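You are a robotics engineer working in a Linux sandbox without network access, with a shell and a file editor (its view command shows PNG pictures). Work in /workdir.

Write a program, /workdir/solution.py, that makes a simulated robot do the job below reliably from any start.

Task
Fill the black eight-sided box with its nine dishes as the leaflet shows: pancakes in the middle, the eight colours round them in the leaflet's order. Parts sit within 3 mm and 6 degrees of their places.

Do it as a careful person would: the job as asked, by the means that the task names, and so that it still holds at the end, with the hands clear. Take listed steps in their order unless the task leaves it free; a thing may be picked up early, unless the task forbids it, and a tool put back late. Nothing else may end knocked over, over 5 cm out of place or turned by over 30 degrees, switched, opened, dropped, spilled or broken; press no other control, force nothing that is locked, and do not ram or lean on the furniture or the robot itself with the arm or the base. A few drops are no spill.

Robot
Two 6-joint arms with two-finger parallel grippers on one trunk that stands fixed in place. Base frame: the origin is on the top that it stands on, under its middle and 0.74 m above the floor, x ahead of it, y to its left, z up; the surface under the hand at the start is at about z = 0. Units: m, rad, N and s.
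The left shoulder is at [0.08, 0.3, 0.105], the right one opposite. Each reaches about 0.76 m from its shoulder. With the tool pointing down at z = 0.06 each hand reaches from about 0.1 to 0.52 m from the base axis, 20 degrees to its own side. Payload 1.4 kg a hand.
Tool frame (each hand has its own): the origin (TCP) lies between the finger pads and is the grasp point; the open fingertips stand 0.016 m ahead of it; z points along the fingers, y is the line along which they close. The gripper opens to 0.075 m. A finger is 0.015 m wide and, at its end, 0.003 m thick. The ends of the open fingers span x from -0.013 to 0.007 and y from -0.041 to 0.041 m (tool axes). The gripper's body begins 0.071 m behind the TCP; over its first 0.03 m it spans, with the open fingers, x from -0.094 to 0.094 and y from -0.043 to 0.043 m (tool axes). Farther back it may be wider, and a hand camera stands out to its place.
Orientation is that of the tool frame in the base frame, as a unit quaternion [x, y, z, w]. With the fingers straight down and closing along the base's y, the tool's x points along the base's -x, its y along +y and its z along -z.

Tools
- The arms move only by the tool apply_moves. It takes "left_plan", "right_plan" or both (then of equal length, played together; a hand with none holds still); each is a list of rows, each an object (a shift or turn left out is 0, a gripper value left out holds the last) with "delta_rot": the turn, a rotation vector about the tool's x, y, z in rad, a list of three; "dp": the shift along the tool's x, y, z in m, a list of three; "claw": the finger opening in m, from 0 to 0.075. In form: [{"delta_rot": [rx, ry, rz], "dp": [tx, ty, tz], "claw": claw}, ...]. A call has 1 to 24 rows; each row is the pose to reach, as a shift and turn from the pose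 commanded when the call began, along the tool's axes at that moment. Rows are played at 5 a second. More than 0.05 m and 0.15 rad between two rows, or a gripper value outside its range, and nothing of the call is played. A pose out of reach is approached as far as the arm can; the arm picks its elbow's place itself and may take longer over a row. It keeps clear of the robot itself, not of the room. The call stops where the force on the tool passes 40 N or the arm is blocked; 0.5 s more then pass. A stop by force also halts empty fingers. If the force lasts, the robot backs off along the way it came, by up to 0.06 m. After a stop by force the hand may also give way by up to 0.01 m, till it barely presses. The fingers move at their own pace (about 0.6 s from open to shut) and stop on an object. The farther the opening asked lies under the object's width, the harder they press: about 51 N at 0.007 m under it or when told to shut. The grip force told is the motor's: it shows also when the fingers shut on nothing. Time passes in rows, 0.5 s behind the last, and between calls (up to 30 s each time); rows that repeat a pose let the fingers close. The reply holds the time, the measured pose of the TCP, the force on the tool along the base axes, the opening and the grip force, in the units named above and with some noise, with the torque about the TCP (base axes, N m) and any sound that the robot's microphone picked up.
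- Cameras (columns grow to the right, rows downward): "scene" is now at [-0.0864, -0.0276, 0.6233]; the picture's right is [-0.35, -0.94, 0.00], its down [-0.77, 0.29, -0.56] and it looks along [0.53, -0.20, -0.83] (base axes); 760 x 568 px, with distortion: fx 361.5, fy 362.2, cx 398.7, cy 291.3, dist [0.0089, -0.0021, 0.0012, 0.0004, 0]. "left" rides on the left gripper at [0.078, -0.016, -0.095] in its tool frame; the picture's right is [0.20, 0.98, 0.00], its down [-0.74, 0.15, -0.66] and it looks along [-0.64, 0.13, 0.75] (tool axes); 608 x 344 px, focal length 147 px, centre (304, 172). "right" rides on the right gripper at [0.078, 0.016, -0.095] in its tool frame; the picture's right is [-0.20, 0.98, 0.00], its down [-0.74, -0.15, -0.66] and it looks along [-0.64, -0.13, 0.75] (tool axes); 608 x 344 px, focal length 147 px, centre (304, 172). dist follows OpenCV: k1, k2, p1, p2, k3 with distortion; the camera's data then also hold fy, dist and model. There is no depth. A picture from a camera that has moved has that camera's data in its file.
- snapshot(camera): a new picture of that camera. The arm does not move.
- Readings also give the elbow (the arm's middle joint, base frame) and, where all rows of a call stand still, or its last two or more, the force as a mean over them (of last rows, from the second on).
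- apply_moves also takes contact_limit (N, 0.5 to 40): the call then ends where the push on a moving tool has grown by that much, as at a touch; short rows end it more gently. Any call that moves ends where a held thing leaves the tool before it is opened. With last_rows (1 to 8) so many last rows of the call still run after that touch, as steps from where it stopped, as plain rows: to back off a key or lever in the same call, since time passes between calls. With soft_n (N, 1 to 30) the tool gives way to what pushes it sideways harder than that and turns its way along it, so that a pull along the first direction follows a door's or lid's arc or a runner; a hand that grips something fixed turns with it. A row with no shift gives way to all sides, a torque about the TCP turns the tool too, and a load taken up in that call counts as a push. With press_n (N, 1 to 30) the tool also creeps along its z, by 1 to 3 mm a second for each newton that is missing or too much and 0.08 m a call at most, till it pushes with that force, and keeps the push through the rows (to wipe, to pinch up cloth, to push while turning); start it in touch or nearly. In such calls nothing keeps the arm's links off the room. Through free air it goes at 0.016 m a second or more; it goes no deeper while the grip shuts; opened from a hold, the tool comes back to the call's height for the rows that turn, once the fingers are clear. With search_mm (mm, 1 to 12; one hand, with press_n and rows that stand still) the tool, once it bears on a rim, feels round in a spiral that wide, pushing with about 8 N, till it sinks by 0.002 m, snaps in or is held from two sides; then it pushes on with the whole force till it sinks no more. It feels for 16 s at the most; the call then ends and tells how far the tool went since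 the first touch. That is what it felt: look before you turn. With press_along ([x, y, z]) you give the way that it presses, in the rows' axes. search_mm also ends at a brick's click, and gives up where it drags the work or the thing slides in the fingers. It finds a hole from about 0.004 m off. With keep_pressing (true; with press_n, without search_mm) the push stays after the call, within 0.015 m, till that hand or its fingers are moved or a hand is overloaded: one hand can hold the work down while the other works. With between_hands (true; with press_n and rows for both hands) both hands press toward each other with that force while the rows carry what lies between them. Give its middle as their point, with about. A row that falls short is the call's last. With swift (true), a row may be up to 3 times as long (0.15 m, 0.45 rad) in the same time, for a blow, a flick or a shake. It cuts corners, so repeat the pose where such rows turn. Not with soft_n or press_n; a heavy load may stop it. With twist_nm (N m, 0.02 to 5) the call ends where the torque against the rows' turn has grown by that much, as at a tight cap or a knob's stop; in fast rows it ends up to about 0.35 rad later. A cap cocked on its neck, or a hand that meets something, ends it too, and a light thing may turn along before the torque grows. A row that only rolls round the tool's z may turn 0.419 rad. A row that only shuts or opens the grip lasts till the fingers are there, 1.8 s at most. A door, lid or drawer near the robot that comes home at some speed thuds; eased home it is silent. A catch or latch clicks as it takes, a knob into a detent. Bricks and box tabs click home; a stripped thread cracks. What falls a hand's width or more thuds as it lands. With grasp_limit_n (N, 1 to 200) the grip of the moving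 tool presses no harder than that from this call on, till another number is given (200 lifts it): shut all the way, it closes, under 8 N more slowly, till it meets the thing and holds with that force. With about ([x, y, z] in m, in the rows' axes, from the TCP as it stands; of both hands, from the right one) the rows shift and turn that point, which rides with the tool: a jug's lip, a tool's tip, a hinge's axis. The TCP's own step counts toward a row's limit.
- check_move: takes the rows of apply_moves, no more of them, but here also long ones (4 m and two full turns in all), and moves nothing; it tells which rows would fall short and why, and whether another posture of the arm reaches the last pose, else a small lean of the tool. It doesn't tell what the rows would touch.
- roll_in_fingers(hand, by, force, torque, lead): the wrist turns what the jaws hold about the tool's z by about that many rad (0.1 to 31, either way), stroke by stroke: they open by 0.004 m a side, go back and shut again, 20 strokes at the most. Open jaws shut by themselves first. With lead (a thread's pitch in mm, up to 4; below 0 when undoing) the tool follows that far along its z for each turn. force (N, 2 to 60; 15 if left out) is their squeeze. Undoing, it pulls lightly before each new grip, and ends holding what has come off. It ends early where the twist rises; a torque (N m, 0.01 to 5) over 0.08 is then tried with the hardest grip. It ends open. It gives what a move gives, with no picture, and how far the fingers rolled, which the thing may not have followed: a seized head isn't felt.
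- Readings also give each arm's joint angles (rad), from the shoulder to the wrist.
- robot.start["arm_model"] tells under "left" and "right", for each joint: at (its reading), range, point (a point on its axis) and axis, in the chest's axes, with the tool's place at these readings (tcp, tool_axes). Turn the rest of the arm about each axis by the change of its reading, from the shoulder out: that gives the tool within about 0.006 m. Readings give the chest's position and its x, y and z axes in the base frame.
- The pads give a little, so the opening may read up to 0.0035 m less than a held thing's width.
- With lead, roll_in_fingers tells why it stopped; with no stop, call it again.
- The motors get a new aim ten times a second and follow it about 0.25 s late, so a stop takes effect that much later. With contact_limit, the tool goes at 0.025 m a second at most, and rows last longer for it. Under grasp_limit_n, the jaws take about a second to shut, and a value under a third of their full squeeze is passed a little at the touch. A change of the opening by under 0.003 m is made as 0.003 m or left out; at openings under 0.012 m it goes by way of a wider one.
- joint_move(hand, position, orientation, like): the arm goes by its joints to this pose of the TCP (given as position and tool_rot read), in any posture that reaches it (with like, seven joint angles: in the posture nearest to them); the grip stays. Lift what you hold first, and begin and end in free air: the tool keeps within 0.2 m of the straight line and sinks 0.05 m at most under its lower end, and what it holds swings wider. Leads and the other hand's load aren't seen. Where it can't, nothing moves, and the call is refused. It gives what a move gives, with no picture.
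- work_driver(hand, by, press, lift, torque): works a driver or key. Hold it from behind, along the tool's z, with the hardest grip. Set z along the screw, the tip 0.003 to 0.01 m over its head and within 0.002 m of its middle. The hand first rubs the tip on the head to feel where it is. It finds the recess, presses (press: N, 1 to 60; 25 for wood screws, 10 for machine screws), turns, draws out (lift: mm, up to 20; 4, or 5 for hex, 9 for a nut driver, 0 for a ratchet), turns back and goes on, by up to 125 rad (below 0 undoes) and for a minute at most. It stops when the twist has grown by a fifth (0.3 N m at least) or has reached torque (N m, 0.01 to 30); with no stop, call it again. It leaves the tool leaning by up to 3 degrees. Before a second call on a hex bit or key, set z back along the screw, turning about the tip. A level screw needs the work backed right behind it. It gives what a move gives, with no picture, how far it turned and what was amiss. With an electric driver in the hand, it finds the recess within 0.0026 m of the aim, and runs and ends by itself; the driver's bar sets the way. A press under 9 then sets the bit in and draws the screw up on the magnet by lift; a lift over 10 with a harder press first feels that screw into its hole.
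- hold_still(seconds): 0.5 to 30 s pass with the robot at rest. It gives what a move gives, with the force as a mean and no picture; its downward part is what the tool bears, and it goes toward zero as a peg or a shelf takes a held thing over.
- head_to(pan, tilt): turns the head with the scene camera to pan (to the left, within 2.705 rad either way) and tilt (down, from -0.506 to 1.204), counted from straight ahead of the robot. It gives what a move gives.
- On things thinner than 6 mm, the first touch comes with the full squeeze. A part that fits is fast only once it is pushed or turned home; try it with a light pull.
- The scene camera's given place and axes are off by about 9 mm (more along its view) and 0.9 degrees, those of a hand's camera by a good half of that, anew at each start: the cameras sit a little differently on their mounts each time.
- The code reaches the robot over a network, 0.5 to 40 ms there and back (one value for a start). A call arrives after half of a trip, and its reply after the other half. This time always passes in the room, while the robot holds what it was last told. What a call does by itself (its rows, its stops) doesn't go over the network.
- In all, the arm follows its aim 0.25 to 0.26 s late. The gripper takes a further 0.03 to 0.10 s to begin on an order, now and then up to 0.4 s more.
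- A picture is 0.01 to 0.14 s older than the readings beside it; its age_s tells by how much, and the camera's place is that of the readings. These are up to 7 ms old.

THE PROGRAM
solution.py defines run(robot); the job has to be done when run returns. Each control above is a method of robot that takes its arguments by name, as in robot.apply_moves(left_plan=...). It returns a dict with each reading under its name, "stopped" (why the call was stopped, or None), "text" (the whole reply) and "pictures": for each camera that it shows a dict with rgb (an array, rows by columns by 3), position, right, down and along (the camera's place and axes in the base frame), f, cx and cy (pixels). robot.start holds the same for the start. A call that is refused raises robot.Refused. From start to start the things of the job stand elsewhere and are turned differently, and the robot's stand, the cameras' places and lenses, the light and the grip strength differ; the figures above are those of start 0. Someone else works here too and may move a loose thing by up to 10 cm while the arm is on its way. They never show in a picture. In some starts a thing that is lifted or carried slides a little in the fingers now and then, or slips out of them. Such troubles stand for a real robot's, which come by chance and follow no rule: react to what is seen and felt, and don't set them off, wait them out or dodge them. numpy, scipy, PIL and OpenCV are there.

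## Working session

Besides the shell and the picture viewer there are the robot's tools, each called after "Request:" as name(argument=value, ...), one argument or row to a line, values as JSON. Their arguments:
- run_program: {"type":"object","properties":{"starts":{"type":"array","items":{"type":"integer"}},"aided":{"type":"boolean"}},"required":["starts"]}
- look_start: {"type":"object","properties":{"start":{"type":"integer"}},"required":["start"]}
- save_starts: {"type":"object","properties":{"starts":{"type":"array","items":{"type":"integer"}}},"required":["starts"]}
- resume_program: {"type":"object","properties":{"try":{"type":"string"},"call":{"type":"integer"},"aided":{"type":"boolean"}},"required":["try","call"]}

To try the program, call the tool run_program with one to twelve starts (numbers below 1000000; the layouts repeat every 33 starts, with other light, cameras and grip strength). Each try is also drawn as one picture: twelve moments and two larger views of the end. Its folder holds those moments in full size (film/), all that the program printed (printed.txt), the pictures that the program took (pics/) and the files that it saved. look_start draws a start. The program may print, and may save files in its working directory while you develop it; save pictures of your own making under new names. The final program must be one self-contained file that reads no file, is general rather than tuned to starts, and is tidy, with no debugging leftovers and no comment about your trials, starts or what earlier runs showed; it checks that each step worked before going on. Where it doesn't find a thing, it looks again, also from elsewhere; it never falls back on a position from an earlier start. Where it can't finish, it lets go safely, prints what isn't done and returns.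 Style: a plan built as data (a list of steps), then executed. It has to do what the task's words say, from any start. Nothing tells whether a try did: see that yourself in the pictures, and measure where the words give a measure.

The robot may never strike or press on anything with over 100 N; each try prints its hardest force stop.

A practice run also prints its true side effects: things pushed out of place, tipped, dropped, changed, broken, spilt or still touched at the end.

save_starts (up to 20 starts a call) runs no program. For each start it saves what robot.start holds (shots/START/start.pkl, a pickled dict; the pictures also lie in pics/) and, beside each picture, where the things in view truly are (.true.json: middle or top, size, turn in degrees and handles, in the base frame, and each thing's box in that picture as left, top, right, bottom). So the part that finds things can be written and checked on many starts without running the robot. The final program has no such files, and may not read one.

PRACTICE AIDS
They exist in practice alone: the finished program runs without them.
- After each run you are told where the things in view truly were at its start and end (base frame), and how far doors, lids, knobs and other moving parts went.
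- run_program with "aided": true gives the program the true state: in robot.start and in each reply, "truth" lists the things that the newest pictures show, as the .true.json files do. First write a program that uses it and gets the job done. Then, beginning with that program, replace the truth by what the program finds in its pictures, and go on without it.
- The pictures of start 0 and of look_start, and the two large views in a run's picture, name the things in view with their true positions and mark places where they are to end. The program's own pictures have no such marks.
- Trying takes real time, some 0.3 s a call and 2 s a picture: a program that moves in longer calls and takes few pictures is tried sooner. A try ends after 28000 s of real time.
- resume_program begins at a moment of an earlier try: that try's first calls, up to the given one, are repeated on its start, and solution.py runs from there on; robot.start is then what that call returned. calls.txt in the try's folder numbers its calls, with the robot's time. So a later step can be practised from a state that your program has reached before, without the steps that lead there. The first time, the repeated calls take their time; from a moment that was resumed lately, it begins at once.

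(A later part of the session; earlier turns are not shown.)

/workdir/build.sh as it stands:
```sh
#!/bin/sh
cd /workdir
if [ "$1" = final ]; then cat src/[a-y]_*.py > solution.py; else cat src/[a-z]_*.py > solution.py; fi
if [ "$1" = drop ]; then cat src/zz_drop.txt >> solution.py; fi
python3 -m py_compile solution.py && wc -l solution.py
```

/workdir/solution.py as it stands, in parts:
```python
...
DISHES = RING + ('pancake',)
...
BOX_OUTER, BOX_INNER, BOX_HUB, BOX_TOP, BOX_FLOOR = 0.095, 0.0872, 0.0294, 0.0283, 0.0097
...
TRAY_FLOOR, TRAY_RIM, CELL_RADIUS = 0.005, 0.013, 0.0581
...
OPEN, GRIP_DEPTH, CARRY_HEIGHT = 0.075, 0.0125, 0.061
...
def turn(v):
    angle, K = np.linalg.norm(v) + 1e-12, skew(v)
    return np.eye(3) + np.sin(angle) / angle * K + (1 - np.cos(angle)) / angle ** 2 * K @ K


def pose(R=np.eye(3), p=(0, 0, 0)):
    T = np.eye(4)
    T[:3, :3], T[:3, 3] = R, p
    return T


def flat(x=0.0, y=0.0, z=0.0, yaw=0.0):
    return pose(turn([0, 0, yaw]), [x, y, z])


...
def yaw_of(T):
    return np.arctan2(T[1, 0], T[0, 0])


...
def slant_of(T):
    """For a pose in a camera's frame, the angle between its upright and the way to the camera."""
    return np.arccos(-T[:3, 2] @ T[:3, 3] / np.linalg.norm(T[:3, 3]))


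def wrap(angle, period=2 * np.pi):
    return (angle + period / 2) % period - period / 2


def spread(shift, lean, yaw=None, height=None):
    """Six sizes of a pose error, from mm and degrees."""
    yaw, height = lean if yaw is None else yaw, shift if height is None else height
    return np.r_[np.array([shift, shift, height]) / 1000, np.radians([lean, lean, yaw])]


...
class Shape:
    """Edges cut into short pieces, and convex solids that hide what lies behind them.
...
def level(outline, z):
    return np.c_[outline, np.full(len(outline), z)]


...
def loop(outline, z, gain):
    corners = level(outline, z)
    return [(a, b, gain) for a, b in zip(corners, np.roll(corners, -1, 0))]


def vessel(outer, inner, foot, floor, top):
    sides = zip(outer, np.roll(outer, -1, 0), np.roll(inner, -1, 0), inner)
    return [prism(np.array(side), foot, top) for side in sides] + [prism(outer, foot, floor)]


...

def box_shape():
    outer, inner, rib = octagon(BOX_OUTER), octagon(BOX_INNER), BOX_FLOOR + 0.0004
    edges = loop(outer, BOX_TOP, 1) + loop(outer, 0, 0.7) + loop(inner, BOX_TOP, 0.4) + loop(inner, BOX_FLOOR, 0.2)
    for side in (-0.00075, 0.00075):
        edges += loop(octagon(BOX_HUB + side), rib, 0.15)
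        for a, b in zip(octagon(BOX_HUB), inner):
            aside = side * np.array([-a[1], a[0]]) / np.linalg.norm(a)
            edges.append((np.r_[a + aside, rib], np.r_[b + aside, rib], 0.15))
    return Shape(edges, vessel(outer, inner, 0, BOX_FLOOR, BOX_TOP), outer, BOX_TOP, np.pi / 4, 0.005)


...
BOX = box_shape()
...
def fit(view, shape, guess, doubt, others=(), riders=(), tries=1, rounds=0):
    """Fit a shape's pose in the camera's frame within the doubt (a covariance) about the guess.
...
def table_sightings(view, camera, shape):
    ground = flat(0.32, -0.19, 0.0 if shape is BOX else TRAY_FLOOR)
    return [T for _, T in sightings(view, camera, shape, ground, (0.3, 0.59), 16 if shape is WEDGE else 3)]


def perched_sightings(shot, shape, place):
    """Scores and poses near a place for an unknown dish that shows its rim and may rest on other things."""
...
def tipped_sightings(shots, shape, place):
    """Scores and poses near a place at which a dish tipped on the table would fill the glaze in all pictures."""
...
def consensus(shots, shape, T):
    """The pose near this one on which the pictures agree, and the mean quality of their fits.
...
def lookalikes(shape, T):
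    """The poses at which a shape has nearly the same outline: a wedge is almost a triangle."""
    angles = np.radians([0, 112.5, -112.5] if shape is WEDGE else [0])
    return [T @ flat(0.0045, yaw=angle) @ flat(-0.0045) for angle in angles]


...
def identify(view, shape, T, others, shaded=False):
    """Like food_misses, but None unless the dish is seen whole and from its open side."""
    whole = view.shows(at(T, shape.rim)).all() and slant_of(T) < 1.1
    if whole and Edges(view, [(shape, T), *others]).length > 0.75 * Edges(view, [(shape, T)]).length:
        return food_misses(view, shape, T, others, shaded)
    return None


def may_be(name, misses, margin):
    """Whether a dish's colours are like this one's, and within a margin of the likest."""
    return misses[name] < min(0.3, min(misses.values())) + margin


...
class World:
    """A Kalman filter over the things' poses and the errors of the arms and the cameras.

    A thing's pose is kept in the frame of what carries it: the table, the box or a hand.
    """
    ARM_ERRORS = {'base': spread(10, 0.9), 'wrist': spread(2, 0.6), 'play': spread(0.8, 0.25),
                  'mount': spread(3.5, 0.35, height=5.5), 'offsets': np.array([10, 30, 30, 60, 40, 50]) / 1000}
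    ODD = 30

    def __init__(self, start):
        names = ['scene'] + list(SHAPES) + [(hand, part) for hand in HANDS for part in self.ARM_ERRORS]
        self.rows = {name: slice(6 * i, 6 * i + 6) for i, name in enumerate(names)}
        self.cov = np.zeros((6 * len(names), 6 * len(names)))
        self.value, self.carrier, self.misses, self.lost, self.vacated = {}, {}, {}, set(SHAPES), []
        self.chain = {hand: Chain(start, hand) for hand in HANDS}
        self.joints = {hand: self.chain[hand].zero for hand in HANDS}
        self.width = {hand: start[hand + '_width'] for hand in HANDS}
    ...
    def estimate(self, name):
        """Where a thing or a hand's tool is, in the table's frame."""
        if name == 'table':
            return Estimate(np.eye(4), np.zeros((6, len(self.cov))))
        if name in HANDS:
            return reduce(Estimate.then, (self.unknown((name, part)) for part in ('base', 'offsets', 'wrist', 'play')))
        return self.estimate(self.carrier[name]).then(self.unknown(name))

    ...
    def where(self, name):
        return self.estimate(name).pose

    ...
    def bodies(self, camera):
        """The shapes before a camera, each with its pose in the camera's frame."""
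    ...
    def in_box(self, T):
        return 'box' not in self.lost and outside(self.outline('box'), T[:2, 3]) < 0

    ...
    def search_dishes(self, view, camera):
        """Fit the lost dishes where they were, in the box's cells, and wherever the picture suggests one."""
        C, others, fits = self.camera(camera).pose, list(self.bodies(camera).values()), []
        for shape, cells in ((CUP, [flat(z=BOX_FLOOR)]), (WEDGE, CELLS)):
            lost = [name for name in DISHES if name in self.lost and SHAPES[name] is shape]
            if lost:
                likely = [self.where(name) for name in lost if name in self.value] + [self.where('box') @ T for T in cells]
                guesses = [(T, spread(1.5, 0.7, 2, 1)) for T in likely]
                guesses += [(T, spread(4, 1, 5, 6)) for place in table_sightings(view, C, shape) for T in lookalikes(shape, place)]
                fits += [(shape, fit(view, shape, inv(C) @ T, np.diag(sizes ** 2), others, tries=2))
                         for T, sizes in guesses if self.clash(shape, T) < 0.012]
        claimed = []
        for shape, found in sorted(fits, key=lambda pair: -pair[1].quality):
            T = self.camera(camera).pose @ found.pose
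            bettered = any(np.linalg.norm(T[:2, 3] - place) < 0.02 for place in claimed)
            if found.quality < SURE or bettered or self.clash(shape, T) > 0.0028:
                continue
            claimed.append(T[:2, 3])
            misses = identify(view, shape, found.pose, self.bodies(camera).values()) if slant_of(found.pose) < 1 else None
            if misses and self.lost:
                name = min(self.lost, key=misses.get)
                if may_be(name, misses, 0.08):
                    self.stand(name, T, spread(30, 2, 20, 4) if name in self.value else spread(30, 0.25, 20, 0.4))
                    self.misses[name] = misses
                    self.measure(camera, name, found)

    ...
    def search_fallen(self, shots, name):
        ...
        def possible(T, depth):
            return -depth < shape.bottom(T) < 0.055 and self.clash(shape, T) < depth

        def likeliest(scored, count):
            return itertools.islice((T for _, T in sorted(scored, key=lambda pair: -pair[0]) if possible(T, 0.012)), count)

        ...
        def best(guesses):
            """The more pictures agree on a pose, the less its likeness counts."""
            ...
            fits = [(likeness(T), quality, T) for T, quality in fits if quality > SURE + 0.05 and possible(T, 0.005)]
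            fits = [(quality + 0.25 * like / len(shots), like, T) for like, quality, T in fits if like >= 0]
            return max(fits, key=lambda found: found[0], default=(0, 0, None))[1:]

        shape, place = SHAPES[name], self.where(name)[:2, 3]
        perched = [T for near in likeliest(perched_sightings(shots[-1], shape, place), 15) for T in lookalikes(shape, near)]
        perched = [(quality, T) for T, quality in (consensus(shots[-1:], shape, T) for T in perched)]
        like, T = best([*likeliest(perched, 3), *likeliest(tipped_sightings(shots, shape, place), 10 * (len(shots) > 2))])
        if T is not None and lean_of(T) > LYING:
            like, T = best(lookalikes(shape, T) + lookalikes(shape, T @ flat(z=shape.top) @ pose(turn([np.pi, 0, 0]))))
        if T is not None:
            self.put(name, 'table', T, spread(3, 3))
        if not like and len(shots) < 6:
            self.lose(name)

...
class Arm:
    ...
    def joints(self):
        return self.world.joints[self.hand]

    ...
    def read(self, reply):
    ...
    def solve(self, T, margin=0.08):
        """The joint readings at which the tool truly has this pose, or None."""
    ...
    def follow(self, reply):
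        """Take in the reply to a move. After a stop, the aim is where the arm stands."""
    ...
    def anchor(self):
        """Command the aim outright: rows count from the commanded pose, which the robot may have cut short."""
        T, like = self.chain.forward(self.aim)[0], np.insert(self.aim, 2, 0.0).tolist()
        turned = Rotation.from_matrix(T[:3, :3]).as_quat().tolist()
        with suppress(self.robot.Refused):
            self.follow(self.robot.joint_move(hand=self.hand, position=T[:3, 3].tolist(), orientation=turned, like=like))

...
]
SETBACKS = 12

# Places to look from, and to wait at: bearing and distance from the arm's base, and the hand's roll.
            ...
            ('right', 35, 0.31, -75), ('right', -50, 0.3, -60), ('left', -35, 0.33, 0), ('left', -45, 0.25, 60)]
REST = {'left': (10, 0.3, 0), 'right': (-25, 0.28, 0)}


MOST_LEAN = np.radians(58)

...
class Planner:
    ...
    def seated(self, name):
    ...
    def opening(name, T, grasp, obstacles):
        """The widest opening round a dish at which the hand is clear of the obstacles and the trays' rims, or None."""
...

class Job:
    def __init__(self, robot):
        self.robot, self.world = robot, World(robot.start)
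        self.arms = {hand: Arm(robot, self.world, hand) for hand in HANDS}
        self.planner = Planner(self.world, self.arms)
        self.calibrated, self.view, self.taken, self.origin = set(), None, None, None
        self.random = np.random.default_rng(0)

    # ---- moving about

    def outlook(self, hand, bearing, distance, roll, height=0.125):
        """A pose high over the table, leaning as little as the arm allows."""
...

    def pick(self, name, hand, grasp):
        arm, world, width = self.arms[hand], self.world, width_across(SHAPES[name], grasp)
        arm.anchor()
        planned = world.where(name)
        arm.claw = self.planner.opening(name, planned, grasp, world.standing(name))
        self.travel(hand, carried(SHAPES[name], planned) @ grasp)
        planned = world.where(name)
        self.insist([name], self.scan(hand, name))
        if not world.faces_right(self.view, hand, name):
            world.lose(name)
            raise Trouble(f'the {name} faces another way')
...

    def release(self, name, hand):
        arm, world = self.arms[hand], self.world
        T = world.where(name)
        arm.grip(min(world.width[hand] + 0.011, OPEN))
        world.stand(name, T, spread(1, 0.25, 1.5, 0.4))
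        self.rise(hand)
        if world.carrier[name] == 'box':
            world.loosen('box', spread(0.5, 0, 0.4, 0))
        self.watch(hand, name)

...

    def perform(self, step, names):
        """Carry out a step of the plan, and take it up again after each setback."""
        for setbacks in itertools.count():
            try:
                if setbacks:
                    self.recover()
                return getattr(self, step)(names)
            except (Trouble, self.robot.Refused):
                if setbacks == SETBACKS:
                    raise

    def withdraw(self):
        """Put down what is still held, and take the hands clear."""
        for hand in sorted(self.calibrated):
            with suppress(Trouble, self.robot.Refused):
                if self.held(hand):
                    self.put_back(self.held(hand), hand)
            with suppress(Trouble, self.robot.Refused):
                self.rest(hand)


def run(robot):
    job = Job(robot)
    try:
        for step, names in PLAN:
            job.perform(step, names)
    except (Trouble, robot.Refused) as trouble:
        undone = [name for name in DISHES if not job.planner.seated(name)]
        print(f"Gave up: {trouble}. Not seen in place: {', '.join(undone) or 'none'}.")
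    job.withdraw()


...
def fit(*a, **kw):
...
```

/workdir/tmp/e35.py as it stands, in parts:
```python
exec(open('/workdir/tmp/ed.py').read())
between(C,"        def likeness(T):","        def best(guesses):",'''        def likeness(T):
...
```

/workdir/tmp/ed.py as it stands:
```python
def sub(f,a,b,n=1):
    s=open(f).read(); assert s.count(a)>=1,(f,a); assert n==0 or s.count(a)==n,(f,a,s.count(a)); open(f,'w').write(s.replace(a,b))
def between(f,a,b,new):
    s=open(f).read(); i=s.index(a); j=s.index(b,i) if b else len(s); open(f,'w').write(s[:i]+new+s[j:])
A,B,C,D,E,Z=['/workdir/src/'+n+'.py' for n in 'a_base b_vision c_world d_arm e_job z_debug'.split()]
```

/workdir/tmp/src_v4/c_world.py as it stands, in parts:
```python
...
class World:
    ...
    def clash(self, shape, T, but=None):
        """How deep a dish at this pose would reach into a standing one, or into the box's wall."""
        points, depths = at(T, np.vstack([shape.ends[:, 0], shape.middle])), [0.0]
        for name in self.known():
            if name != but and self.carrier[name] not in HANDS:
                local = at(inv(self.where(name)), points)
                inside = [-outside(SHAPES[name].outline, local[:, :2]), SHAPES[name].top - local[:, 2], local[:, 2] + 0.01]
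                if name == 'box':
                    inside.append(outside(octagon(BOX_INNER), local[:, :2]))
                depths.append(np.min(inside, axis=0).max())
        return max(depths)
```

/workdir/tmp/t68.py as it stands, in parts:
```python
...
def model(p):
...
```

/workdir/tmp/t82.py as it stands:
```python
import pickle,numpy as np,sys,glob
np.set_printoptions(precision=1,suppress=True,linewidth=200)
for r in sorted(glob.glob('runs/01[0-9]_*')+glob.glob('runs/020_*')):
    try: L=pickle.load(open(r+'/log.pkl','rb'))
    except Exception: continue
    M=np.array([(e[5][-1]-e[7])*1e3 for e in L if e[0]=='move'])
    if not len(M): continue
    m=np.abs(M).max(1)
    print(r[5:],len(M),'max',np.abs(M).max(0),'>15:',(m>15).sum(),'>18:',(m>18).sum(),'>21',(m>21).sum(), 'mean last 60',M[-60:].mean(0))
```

```bash
cd /workdir && export OMP_NUM_THREADS=1; for s in 10 12 14 21 13 7; do echo "== $s"; grep -E "TROUBLE|DROPPED|FALLEN.*FOUND" runs/022_start$s/notes.txt | grep -v "on purpose" | cut -c1-140; done; python3 tmp/t70.py 022 | tail -8; sed -i "s/glob.glob('runs\/01\[0-9\]_\*')+glob.glob('runs\/020_\*')/glob.glob('runs\/'+sys.argv[1]+'_*')/" tmp/t82.py; python3 tmp/t82.py 022; grep -E "PICK|LOWER|RELEASED" runs/022_start21/notes.txt | cut -c1-75 | awk '{printf "%s %s %s %s %s| ", $1,$3,$4,$5,$6}'; awk '{print $4}' runs/022_start21/calls.txt | sort | uniq -c
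```

```text
== 10
[87 160s] DROPPED beef share 0.97 [ 285.02 -238.34   96.54]
[95 175s] FALLEN 1 beef FOUND [ 281.01 -251.3    40.12] 39 -171 true [[0.291, -0.248, 0.038], -171.0, 39]
[138 265s] DROPPED carrot share 0.94 [ 337.37 -168.16   98.64]
[146 283s] FALLEN 1 carrot FOUND [ 334.1  -189.08   38.58] 24 -85 true [[0.347, -0.187, 0.036], -84.0, 26]
[202 405s] DROPPED black mushroom share 0.54 [275.59 -25.26  97.1 ]
[212 438s] FALLEN 2 black mushroom FOUND [256.1  -27.63  33.11] 57 58 true [[0.267, -0.024, 0.031], 58.0, 57]
== 12
[26 63s] DROPPED red pepper share 0.50 [ 293.37 -309.9    94.7 ]
[82 198s] DROPPED carrot share 0.81 [ 321.66 -233.85   95.29]
[94 226s] TROUBLE the carrot has moved
[171 331s] DROPPED red cabbage share 0.81 [ 211.64 -218.54   95.01]
[346 590s] TROUBLE the radish does not go down
[551 900s] TROUBLE no way to the box for: radish
== 14
[271 490s] TROUBLE the right arm stopped: stopped in row 7 (right hand): the held thing left the tool; the commanded pose is now the measure
[325 572s] DROPPED egg yolk share 0.88 [ 243.39 -250.94   97.39]
[333 588s] FALLEN 1 egg yolk FOUND [ 249.36 -237.81   60.38] 0 159 true [[0.26, -0.236, 0.059], 159.0, 0]
[407 726s] DROPPED cucumber share 0.45 [ 275.32 -154.59   97.59]
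[415 738s] FALLEN 1 cucumber FOUND [236.91 -94.18  25.12] 18 -17 true [[0.247, -0.093, 0.024], -17.0, 18]
[485 877s] DROPPED pancake share 0.92 [ 285.45 -213.99  112.04]
[542 981s] TROUBLE no way to the box for: radish
== 21
[33 78s] DROPPED red pepper share 0.29 [ 372.21 -296.36   95.66]
[47 154s] FALLEN 4 red pepper FOUND [ 354.45 -360.03   30.11] 50 46 true [[0.356, -0.359, 0.03], 46.0, 50]
[60 197s] TROUBLE the place for the carrot is taken
[65 206s] TROUBLE the right arm stopped: stopped in row 8 (right hand): the held thing left the tool; the commanded pose is now the measured
[78 261s] FALLEN 3 carrot FOUND [ 327.56 -411.69   26.18] 88 14 true [[0.33, -0.41, 0.026], 7.0, 90]
[120 356s] DROPPED beef share 0.27 [ 236.33 -294.66   96.93]
[162 426s] DROPPED carrot share 0.47 [ 337.12 -260.03   99.45]
[170 441s] FALLEN 1 carrot FOUND [ 321.06 -277.94   55.82] 2 143 true [[0.325, -0.283, 0.055], 142.0, 0]
[599 897s] TROUBLE the right arm stopped: stopped in row 11 (right hand): the held thing left the tool; the commanded pose is now the measur
== 13
[323 610s] TROUBLE the cucumber has moved
[426 790s] DROPPED black mushroom share 0.49 [321.44 -35.19  95.91]
[441 854s] FALLEN 3 black mushroom FOUND [338.98  24.07  25.38] 88 150 true [[0.338, 0.02, 0.026], 142.0, 90]
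[553 1080s] DROPPED pancake share 0.63 [ 315.95 -220.93  111.29]
[576 1170s] FALLEN 6 pancake FOUND [ 409.07 -253.32   27.03] 89 -59 true [[0.408, -0.256, 0.028], -131.0, 90]
== 7
[147 263s] TROUBLE the beef has moved
[292 489s] DROPPED radish share 0.85 [ 303.23 -160.68   99.35]
[300 502s] FALLEN 1 radish FOUND [ 298.53 -146.1    54.29] 18 38 true [[0.301, -0.144, 0.053], 38.0, 19]
[376 646s] DROPPED egg yolk share 0.61 [ 309.5  -167.86  101.03]
[384 659s] FALLEN 1 egg yolk FOUND [ 312.33 -144.24   59.98] 1 -139 true [[0.315, -0.143, 0.059], -139.0, 0]
[456 791s] DROPPED cucumber share 0.45 [ 323.61 -130.38   98.3 ]
[468 816s] TROUBLE the cucumber has moved
[473 822s] TROUBLE the cucumber has moved
runs/022_start10 last [1.99 1.35 0.51] ever [('red pepper', [1.9, 1.3, 0.3, 124.0]), ('red cabbage', [2.0, 0.9, 0.3, 536.0])]
runs/022_start12 last [2.07 0.86 0.76] ever [('radish', [3.7, 0.8, 0.5, 549.0])]
runs/022_start13 last [1.47 0.81 0.7 ] ever []
runs/022_start14 last [2.21 0.66 0.91] ever [('radish', [3.1, 0.3, 0.7, 537.0]), ('egg yolk', [2.2, 0.6, 0.2, 546.0])]
runs/022_start21 last [1.52 1.29 0.88] ever []
runs/022_start7 last [1.3  0.97 0.64] ever [('radish', [2.1, 0.2, 2.5, 462.0])]
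022_start10 270 max [10.5 17.9 21.3 13.6 21.1 12.2] >15: 37 >18: 6 >21 2 mean last 60 [ 0.6 -1.1 -0.1 -0.6 -2.4 -0.9]
022_start12 249 max [12.1 26.9 25.4 27.1 25.3 14.3] >15: 34 >18: 17 >21 11 mean last 60 [ 1.1 -1.  -1.2  1.9  0.7  0.1]
022_start13 335 max [15.  20.9 21.6 15.5 31.  12.6] >15: 72 >18: 35 >21 17 mean last 60 [ 0.1 -4.1 -3.2  3.5  4.3  0.9]
022_start14 243 max [10.6 22.  25.3 16.  19.  14.2] >15: 25 >18: 7 >21 2 mean last 60 [ 1.6 -2.6 -1.2  0.9  1.1  2.6]
022_start21 351 max [ 9.6 23.3 29.1 26.7 21.5 13.9] >15: 79 >18: 33 >21 9 mean last 60 [ 0.4 -3.1  0.5 -2.2  1.1  0.7]
022_start7 302 max [10.2 22.5 18.  14.2 24.6 11.4] >15: 57 >18: 17 >21 5 mean last 60 [-0.4 -3.3 -0.7 -0.4  4.1 -0. ]
[18 PICK red pepper right| [32 LOWER red pepper True| [47 PICK carrot right lean| [58 LOWER carrot False [| [64 LOWER carrot False [| [78 PICK carrot right lean| [89 LOWER carrot False [| [105 RELEASED carrot table [279.72| [106 PICK beef right lean| [119 LOWER beef True [| [127 PICK beef right lean| [137 LOWER beef True [| [148 RELEASED beef box [0.83| [148 PICK carrot right lean| [160 LOWER carrot True [| [170 PICK carrot right lean| [180 LOWER carrot True [| [212 RELEASED carrot box [0.83| [216 PICK red pepper right| [226 LOWER red pepper False| [235 RELEASED red pepper table| [235 PICK red cabbage right| [245 LOWER red cabbage True| [261 RELEASED red cabbage box| [261 PICK red pepper right| [280 LOWER red pepper True| [302 RELEASED red pepper box| [353 PICK radish right lean| [371 LOWER radish False [302.13| [388 RELEASED radish table [156.89| [388 PICK radish right lean| [404 LOWER radish True [299.02| [427 RELEASED radish box [1.16| [566 PICK egg yolk left| [578 LOWER egg yolk False| [587 RELEASED egg yolk table| [587 PICK egg yolk right| [605 PICK egg yolk right| [617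 LOWER egg yolk True| [654 RELEASED egg yolk box| [712 PICK cucumber right lean| [724 LOWER cucumber False [236.18| [739 RELEASED cucumber table [285.97| [739 PICK cucumber right lean| [752 LOWER cucumber True [| [774 RELEASED cucumber box [1.29| [774 PICK black mushroom left| [784 LOWER black mushroom False| [794 RELEASED black mushroom table| [794 PICK black mushroom right| [809 LOWER black mushroom True| [839 RELEASED black mushroom box| [841 PICK pancake left lean| [856 LOWER pancake False [242.49| [876 RELEASED pancake table [227.96| [876 PICK pancake right lean| [890 LOWER pancake True [| [909 RELEASED pancake box [0.5|     431 apply_moves
    239 check_move
     35 joint_move
    208 snapshot
```

```bash
cd /workdir; ./build.sh final; python3 -m pyflakes solution.py 2>&1 | head; python3 -m pycodestyle --version 2>&1 | head -1; awk 'length>120{print FILENAME":"FNR": "length}' src/[a-e]_*.py | wc -l;  awk 'length>120{print FILENAME":"FNR": "$0}' src/[a-e]_*.py | cut -c1-190
```

```text
1827 solution.py
python3.13: No module named pyflakes
python3.13: No module named pycodestyle
18
src/a_base.py:221:     rim = [np.linspace(a, b, round(np.linalg.norm(b - a) / 0.003), False) for a, b, _ in loop((outer + inner) / 2, top, 0)]
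src/a_base.py:223:     return Shape(edges, vessel(outer, inner, foot, food, top), outer, top, period, rim=np.vstack(rim), underside=underside)
src/a_base.py:268:     return Shape([(joints[0], joints[0] + 0.001, 0)], [np.vstack([a + cube, b + cube]) for a, b in zip(joints, joints[1:])])
src/b_vision.py:160:                 z = np.linalg.solve((weight @ pairs).reshape(-1, 6, 6) + np.eye(6), ((weight * aim) @ A - off)[..., None])[..., 0]
src/b_vision.py:253:         pairs[yaw] = [band * part / band.sum() for part in ((nx, ny) if shape is BOX else (nx * nx - ny * ny, 2 * nx * ny))]
src/c_world.py:10:         self.zero, self.limits, points, axes = (np.array(model[k])[self.JOINTS] for k in ('at', 'range', 'point', 'axis'))
src/c_world.py:296:         carrier, height = ('table', 0.0) if name == 'box' else ('box', BOX_FLOOR) if self.in_box(T) else ('table', TRAY_FLOOR)
src/c_world.py:312:             guesses = [last] + [flat(*T[:3, 3], yaw_of(last) + wrap(yaw_of(T) - yaw_of(last), BOX.period)) for T in guesses]
src/c_world.py:326:                 likely = [self.where(name) for name in lost if name in self.value] + [self.where('box') @ T for T in cells]
src/c_world.py:328:                 guesses += [(T, spread(4, 1, 5, 6)) for place in table_sightings(view, C, shape) for T in lookalikes(shape, place)]
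src/c_world.py:338:             misses = identify(view, shape, found.pose, self.bodies(camera).values()) if slant_of(found.pose) < 1 else None
src/c_world.py:359:             return itertools.islice((T for _, T in sorted(scored, key=lambda pair: -pair[0]) if possible(T, 0.012)), count)
src/c_world.py:367:             return max((1 if may_be(name, misses, 0.15) else -int(misses[name] == 1) for misses in views if misses), default=0)
src/c_world.py:377:         perched = [T for near in likeliest(perched_sightings(shots[-1], shape, place), 15) for T in lookalikes(shape, near)]
src/c_world.py:379:         like, T = best([*likeliest(perched, 3), *likeliest(tipped_sightings(shots, shape, place), 10 * (len(shots) > 2))])
src/d_arm.py:36:         base, offsets, wrist, play = (self.world.value[self.hand, part] for part in ('base', 'offsets', 'wrist', 'play'))
src/d_arm.py:87:             self.follow(self.robot.joint_move(hand=self.hand, position=T[:3, 3].tolist(), orientation=turned, like=like))
src/e_job.py:306:         for aside, out, roll, claw in ((0, 0.03, 0, OPEN), (10, -0.03, 70, 0.055), (-10, 0.03, -70, 0.03), (0, 0, 0, OPEN)):
```

```bash
cd /workdir && export OMP_NUM_THREADS=1 && cat > tmp/e36.py <<'EOF'
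exec(open('/workdir/tmp/ed.py').read())
between(A,"    rim = [np.linspace(a, b, round(","def box_shape","""    sides = loop((outer + inner) / 2, top, 0)
    rim = np.vstack([np.linspace(a, b, round(np.linalg.norm(b - a) / 0.003), False) for a, b, _ in sides])
    underside = np.vstack([level(share * inner, foot) for share in (0.2, 0.45, 0.7, 0.95)])
    return Shape(edges, vessel(outer, inner, foot, food, top), outer, top, period, rim=rim, underside=underside)


""")
sub(A,"""    return Shape([(joints[0], joints[0] + 0.001, 0)], [np.vstack([a + cube, b + cube]) for a, b in zip(joints, joints[1:])])""",
"""    links = [np.vstack([a + cube, b + cube]) for a, b in zip(joints, joints[1:])]
    return Shape([(joints[0], joints[0] + 0.001, 0)], links)""")
sub(B,"""                z = np.linalg.solve((weight @ pairs).reshape(-1, 6, 6) + np.eye(6), ((weight * aim) @ A - off)[..., None])[..., 0]""",
"""                stiffness = (weight @ pairs).reshape(-1, 6, 6) + np.eye(6)
                z = np.linalg.solve(stiffness, ((weight * aim) @ A - off)[..., None])[..., 0]""")
sub(B,"""        pairs[yaw] = [band * part / band.sum() for part in ((nx, ny) if shape is BOX else (nx * nx - ny * ny, 2 * nx * ny))]""",
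"""        parts = (nx, ny) if shape is BOX else (nx * nx - ny * ny, 2 * nx * ny)
        pairs[yaw] = [band * part / band.sum() for part in parts]""")
sub(C,"""        self.zero, self.limits, points, axes = (np.array(model[k])[self.JOINTS] for k in ('at', 'range', 'point', 'axis'))""",
"""        self.zero, self.limits = (np.array(model[key])[self.JOINTS] for key in ('at', 'range'))
        points, axes = (np.array(model[key])[self.JOINTS] for key in ('point', 'axis'))""")
sub(C,"""        carrier, height = ('table', 0.0) if name == 'box' else ('box', BOX_FLOOR) if self.in_box(T) else ('table', TRAY_FLOOR)
""","""        if name == 'box':
            carrier, height = 'table', 0.0
        else:
            carrier, height = ('box', BOX_FLOOR) if self.in_box(T) else ('table', TRAY_FLOOR)
""")
sub(C,"""            guesses = [last] + [flat(*T[:3, 3], yaw_of(last) + wrap(yaw_of(T) - yaw_of(last), BOX.period)) for T in guesses]""",
"""            yaw = yaw_of(last)
            guesses = [last] + [flat(*T[:3, 3], yaw + wrap(yaw_of(T) - yaw, BOX.period)) for T in guesses]""")
between(C,"                likely = [self.where(name) for name in lost","                fits += [(shape, fit(","""                likely = [self.where(name) for name in lost if name in self.value]
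                likely += [self.where('box') @ T for T in cells]
                sighted = [T for place in table_sightings(view, C, shape) for T in lookalikes(shape, place)]
                guesses = [(T, spread(1.5, 0.7, 2, 1)) for T in likely] + [(T, spread(4, 1, 5, 6)) for T in sighted]
""")
sub(C,"""            misses = identify(view, shape, found.pose, self.bodies(camera).values()) if slant_of(found.pose) < 1 else None
            if misses and self.lost:""","""            misses = identify(view, shape, found.pose, self.bodies(camera).values())
            if misses and slant_of(found.pose) < 1 and self.lost:""")
sub(C,"""            return itertools.islice((T for _, T in sorted(scored, key=lambda pair: -pair[0]) if possible(T, 0.012)), count)""",
"""            ranked = sorted(scored, key=lambda pair: -pair[0])
            return list(itertools.islice((T for _, T in ranked if possible(T, 0.012)), count))""")
sub(C,"""            return max((1 if may_be(name, misses, 0.15) else -int(misses[name] == 1) for misses in views if misses), default=0)""",
"""            votes = [1 if may_be(name, misses, 0.15) else -int(misses[name] == 1) for misses in views if misses]
            return max(votes, default=0)""")
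between(C,"        perched = [T for near in likeliest(","        if T is not None and lean_of","""        perched = likeliest(perched_sightings(shots[-1], shape, place), 15)
        perched = [consensus(shots[-1:], shape, T)[::-1] for near in perched for T in lookalikes(shape, near)]
        tipped = likeliest(tipped_sightings(shots, shape, place), 10) if len(shots) > 2 else []
        like, T = best(likeliest(perched, 3) + tipped)
""")
sub(C,"""            like, T = best(lookalikes(shape, T) + lookalikes(shape, T @ flat(z=shape.top) @ pose(turn([np.pi, 0, 0]))))""",
"""            flipped = T @ pose(turn([np.pi, 0, 0]), [0, 0, shape.top])
            like, T = best(lookalikes(shape, T) + lookalikes(shape, flipped))""")
sub(D,"""        base, offsets, wrist, play = (self.world.value[self.hand, part] for part in ('base', 'offsets', 'wrist', 'play'))""",
"""        base, offsets, wrist, play = (self.world.value[self.hand, part] for part in World.ARM_PARTS)""")
sub(C,"""    ODD = 30
""","""    ARM_PARTS = ('base', 'offsets', 'wrist', 'play')
    # The surprise beyond which a fit is not put down to chance.
    ODD = 30
""")
sub(C,"for part in ('base', 'offsets', 'wrist', 'play')))","for part in self.ARM_PARTS))")
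sub(D,"""        turned = Rotation.from_matrix(T[:3, :3]).as_quat().tolist()
        with suppress(self.robot.Refused):
            self.follow(self.robot.joint_move(hand=self.hand, position=T[:3, 3].tolist(), orientation=turned, like=like))""",
"""        place, turned = T[:3, 3].tolist(), Rotation.from_matrix(T[:3, :3]).as_quat().tolist()
        with suppress(self.robot.Refused):
            self.follow(self.robot.joint_move(hand=self.hand, position=place, orientation=turned, like=like))""")
sub(E,"for aside, out, roll, claw in ((0, 0.03, 0, OPEN), (10, -0.03, 70, 0.055), (-10, 0.03, -70, 0.03), (0, 0, 0, OPEN)):","for aside, out, roll, claw in CALIBRATION:")
sub(E,"""REST = {'left': (10, 0.3, 0), 'right': (-25, 0.28, 0)}


MOST_LEAN""","""REST = {'left': (10, 0.3, 0), 'right': (-25, 0.28, 0)}
# Views over a thing that calibrate an arm: change of bearing and of distance, the hand's roll and its opening.
CALIBRATION = [(0, 0.03, 0, OPEN), (10, -0.03, 70, 0.055), (-10, 0.03, -70, 0.03), (0, 0, 0, OPEN)]
MOST_LEAN""")
sub(E,"SETBACKS = 12\n","# How often a step is taken up again before the job is given up.\nSETBACKS = 12\n")
sub(E,"class Job:\n","class Job:\n    \"\"\"Carries out the plan's steps.\"\"\"\n\n")
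sub(E,"""    def perform(self, step, names):""","""    def perform(self, step, names):""")
sub(E,"""            except (Trouble, self.robot.Refused):
                if setbacks == SETBACKS:""","""            except self.mishaps:
                if setbacks == SETBACKS:""")
sub(E,"with suppress(Trouble, self.robot.Refused):","with suppress(*self.mishaps):",2)
sub(E,"        self.random = np.random.default_rng(0)\n\n    # ---- moving","        self.random = np.random.default_rng(0)\n        self.mishaps = Trouble, robot.Refused, np.linalg.LinAlgError\n\n    # ---- moving")
sub(E,"""    except (Trouble, robot.Refused) as trouble:
        undone = [name for name in DISHES if not job.planner.seated(name)]
        print(f"Gave up: {trouble}. Not seen in place: {', '.join(undone) or 'none'}.")
    job.withdraw()""","""    except job.mishaps as trouble:
        undone = [name for name in DISHES if not job.planner.seated(name)]
        print(f"Gave up: {trouble}. Not seen in place: {', '.join(undone) or 'none'}.")
    finally:
        job.withdraw()""")
sub(E,"""    def pick(self, name, hand, grasp):
""","""    def pick(self, name, hand, grasp):
        \"\"\"Look at a dish from over it, steer the fingers round it, grip it and see that it comes along.\"\"\"
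""")
sub(E,"""    def release(self, name, hand):
""","""    def release(self, name, hand):
        \"\"\"Let go, draw the fingers back and see where the dish stands.\"\"\"
""")
EOF
python3 tmp/e36.py && ./build.sh final && awk 'length>120{print FILENAME":"FNR": "$0}' solution.py | cut -c1-190
cat > tmp/unused.py <<'E'
import ast,re,collections
s=open('/workdir/solution.py').read();t=ast.parse(s);words=collections.Counter(re.findall(r'\w+',s))
for n in ast.walk(t):
    names=[]
    if isinstance(n,(ast.FunctionDef,ast.ClassDef)): names=[n.name]
    elif isinstance(n,ast.alias): names=[n.asname or n.name]
    elif isinstance(n,ast.Name) and isinstance(n.ctx,ast.Store): names=[n.id]
    elif isinstance(n,ast.Attribute) and isinstance(n.ctx,ast.Store): names=[n.attr]
    for x in names:
        if words[x]<2: print('unused',x)
for f in ast.walk(t):
    if isinstance(f,ast.FunctionDef):
        st={n.id for n in ast.walk(f) if isinstance(n,ast.Name) and isinstance(n.ctx,ast.Store)}|{a.arg for a in f.args.args}
        ld={n.id for n in ast.walk(f) if isinstance(n,ast.Name) and isinstance(n.ctx,ast.Load)}
        if st-ld-{'_','self'}: print(f.name,st-ld)
E
python3 tmp/unused.py; grep -n "print\|open(" solution.py
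```

```text
1850 solution.py
295:def footprint(outline, T, z=0.0):
569:        distance = outside(footprint(shape.outline, flat(yaw=yaw)), grid) / cell
874:        return footprint(SHAPES[name].outline, self.where(name), SHAPES[name].top)
1436:        outlines = [footprint(other.outline, T) for other, T in self.world.standing(name)]
1443:                own = footprint(shape.outline, flat(yaw=yaw))
1848:        print(f"Gave up: {trouble}. Not seen in place: {', '.join(undone) or 'none'}.")
```

```bash
cd /workdir && export OMP_NUM_THREADS=1 && rm -rf tmp/src_v8 && cp -r src tmp/src_v8 && timeout 150 python3 tmp/t63b.py 1 | head -14; ./build.sh final; md5sum solution.py
```

```text
runs/019_start3 red pepper [0.292, -0.378, 0.035] 51 0.0
   1 FOUND [ 286. -368.   35.] lean  50 yaw    1 15s
runs/019_start8 pancake [0.242, 0.033, 0.033] 90 9.0
   1 lost [269. -51.  30.] lean   0 yaw  -72 3s
   2 lost [269. -51.  30.] lean   0 yaw  -72 2s
   3 lost [249.  35.  33.] lean  91 yaw   99 8s
runs/020_start12 beef [0.24, -0.321, 0.021] 90 179.0
   1 lost [ 250. -320.   23.] lean   0 yaw  141 10s
   2 lost [ 250. -320.   23.] lean   0 yaw  141 9s
   3 lost [ 235. -329.   21.] lean  89 yaw  174 19s
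   4 lost [ 235. -329.   21.] lean  89 yaw  174 21s
runs/020_start14 egg yolk [0.291, -0.099, 0.021] 90 174.0
   1 lost [ 263. -126.   28.] lean   0 yaw -135 11s
   2 lost [ 263. -126.   28.] lean   0 yaw -135 9s
1850 solution.py
32a19d387eec5ab388597a2703b96a3a  solution.py
Traceback (most recent call last):
  File "/workdir/tmp/t63b.py", line 10, in <module>
    print('  ',n,'lost' if name in w.lost else 'FOUND',(at(T,shape.middle)*1e3).round(),'lean %3.0f yaw %4.0f'%(np.degrees(lean_of(T)),np.degrees(np.arctan2(-T[1,1],-T[0,1]))),'%.0fs'%(time.time()-t0),flush=True)
    ~~~~~^^^^^^^^^^^^^^^^^^^^^^^^^^^^^^^^^^^^^^^^^^^^^^^^^^^^^^^^^^^^^^^^^^^^^^^^^^^^^^^^^^^^^^^^^^^^^^^^^^^^^^^^^^^^^^^^^^^^^^^^^^^^^^^^^^^^^^^^^^^^^^^^^^^^^^^^^^^^^^^^^^^^^^^^^^^^^^^^^^^^^^^^^^^^^^^^^^^^^^^^^^^
BrokenPipeError: [Errno 32] Broken pipe
Exception ignored on flushing sys.stdout:
BrokenPipeError: [Errno 32] Broken pipe
```

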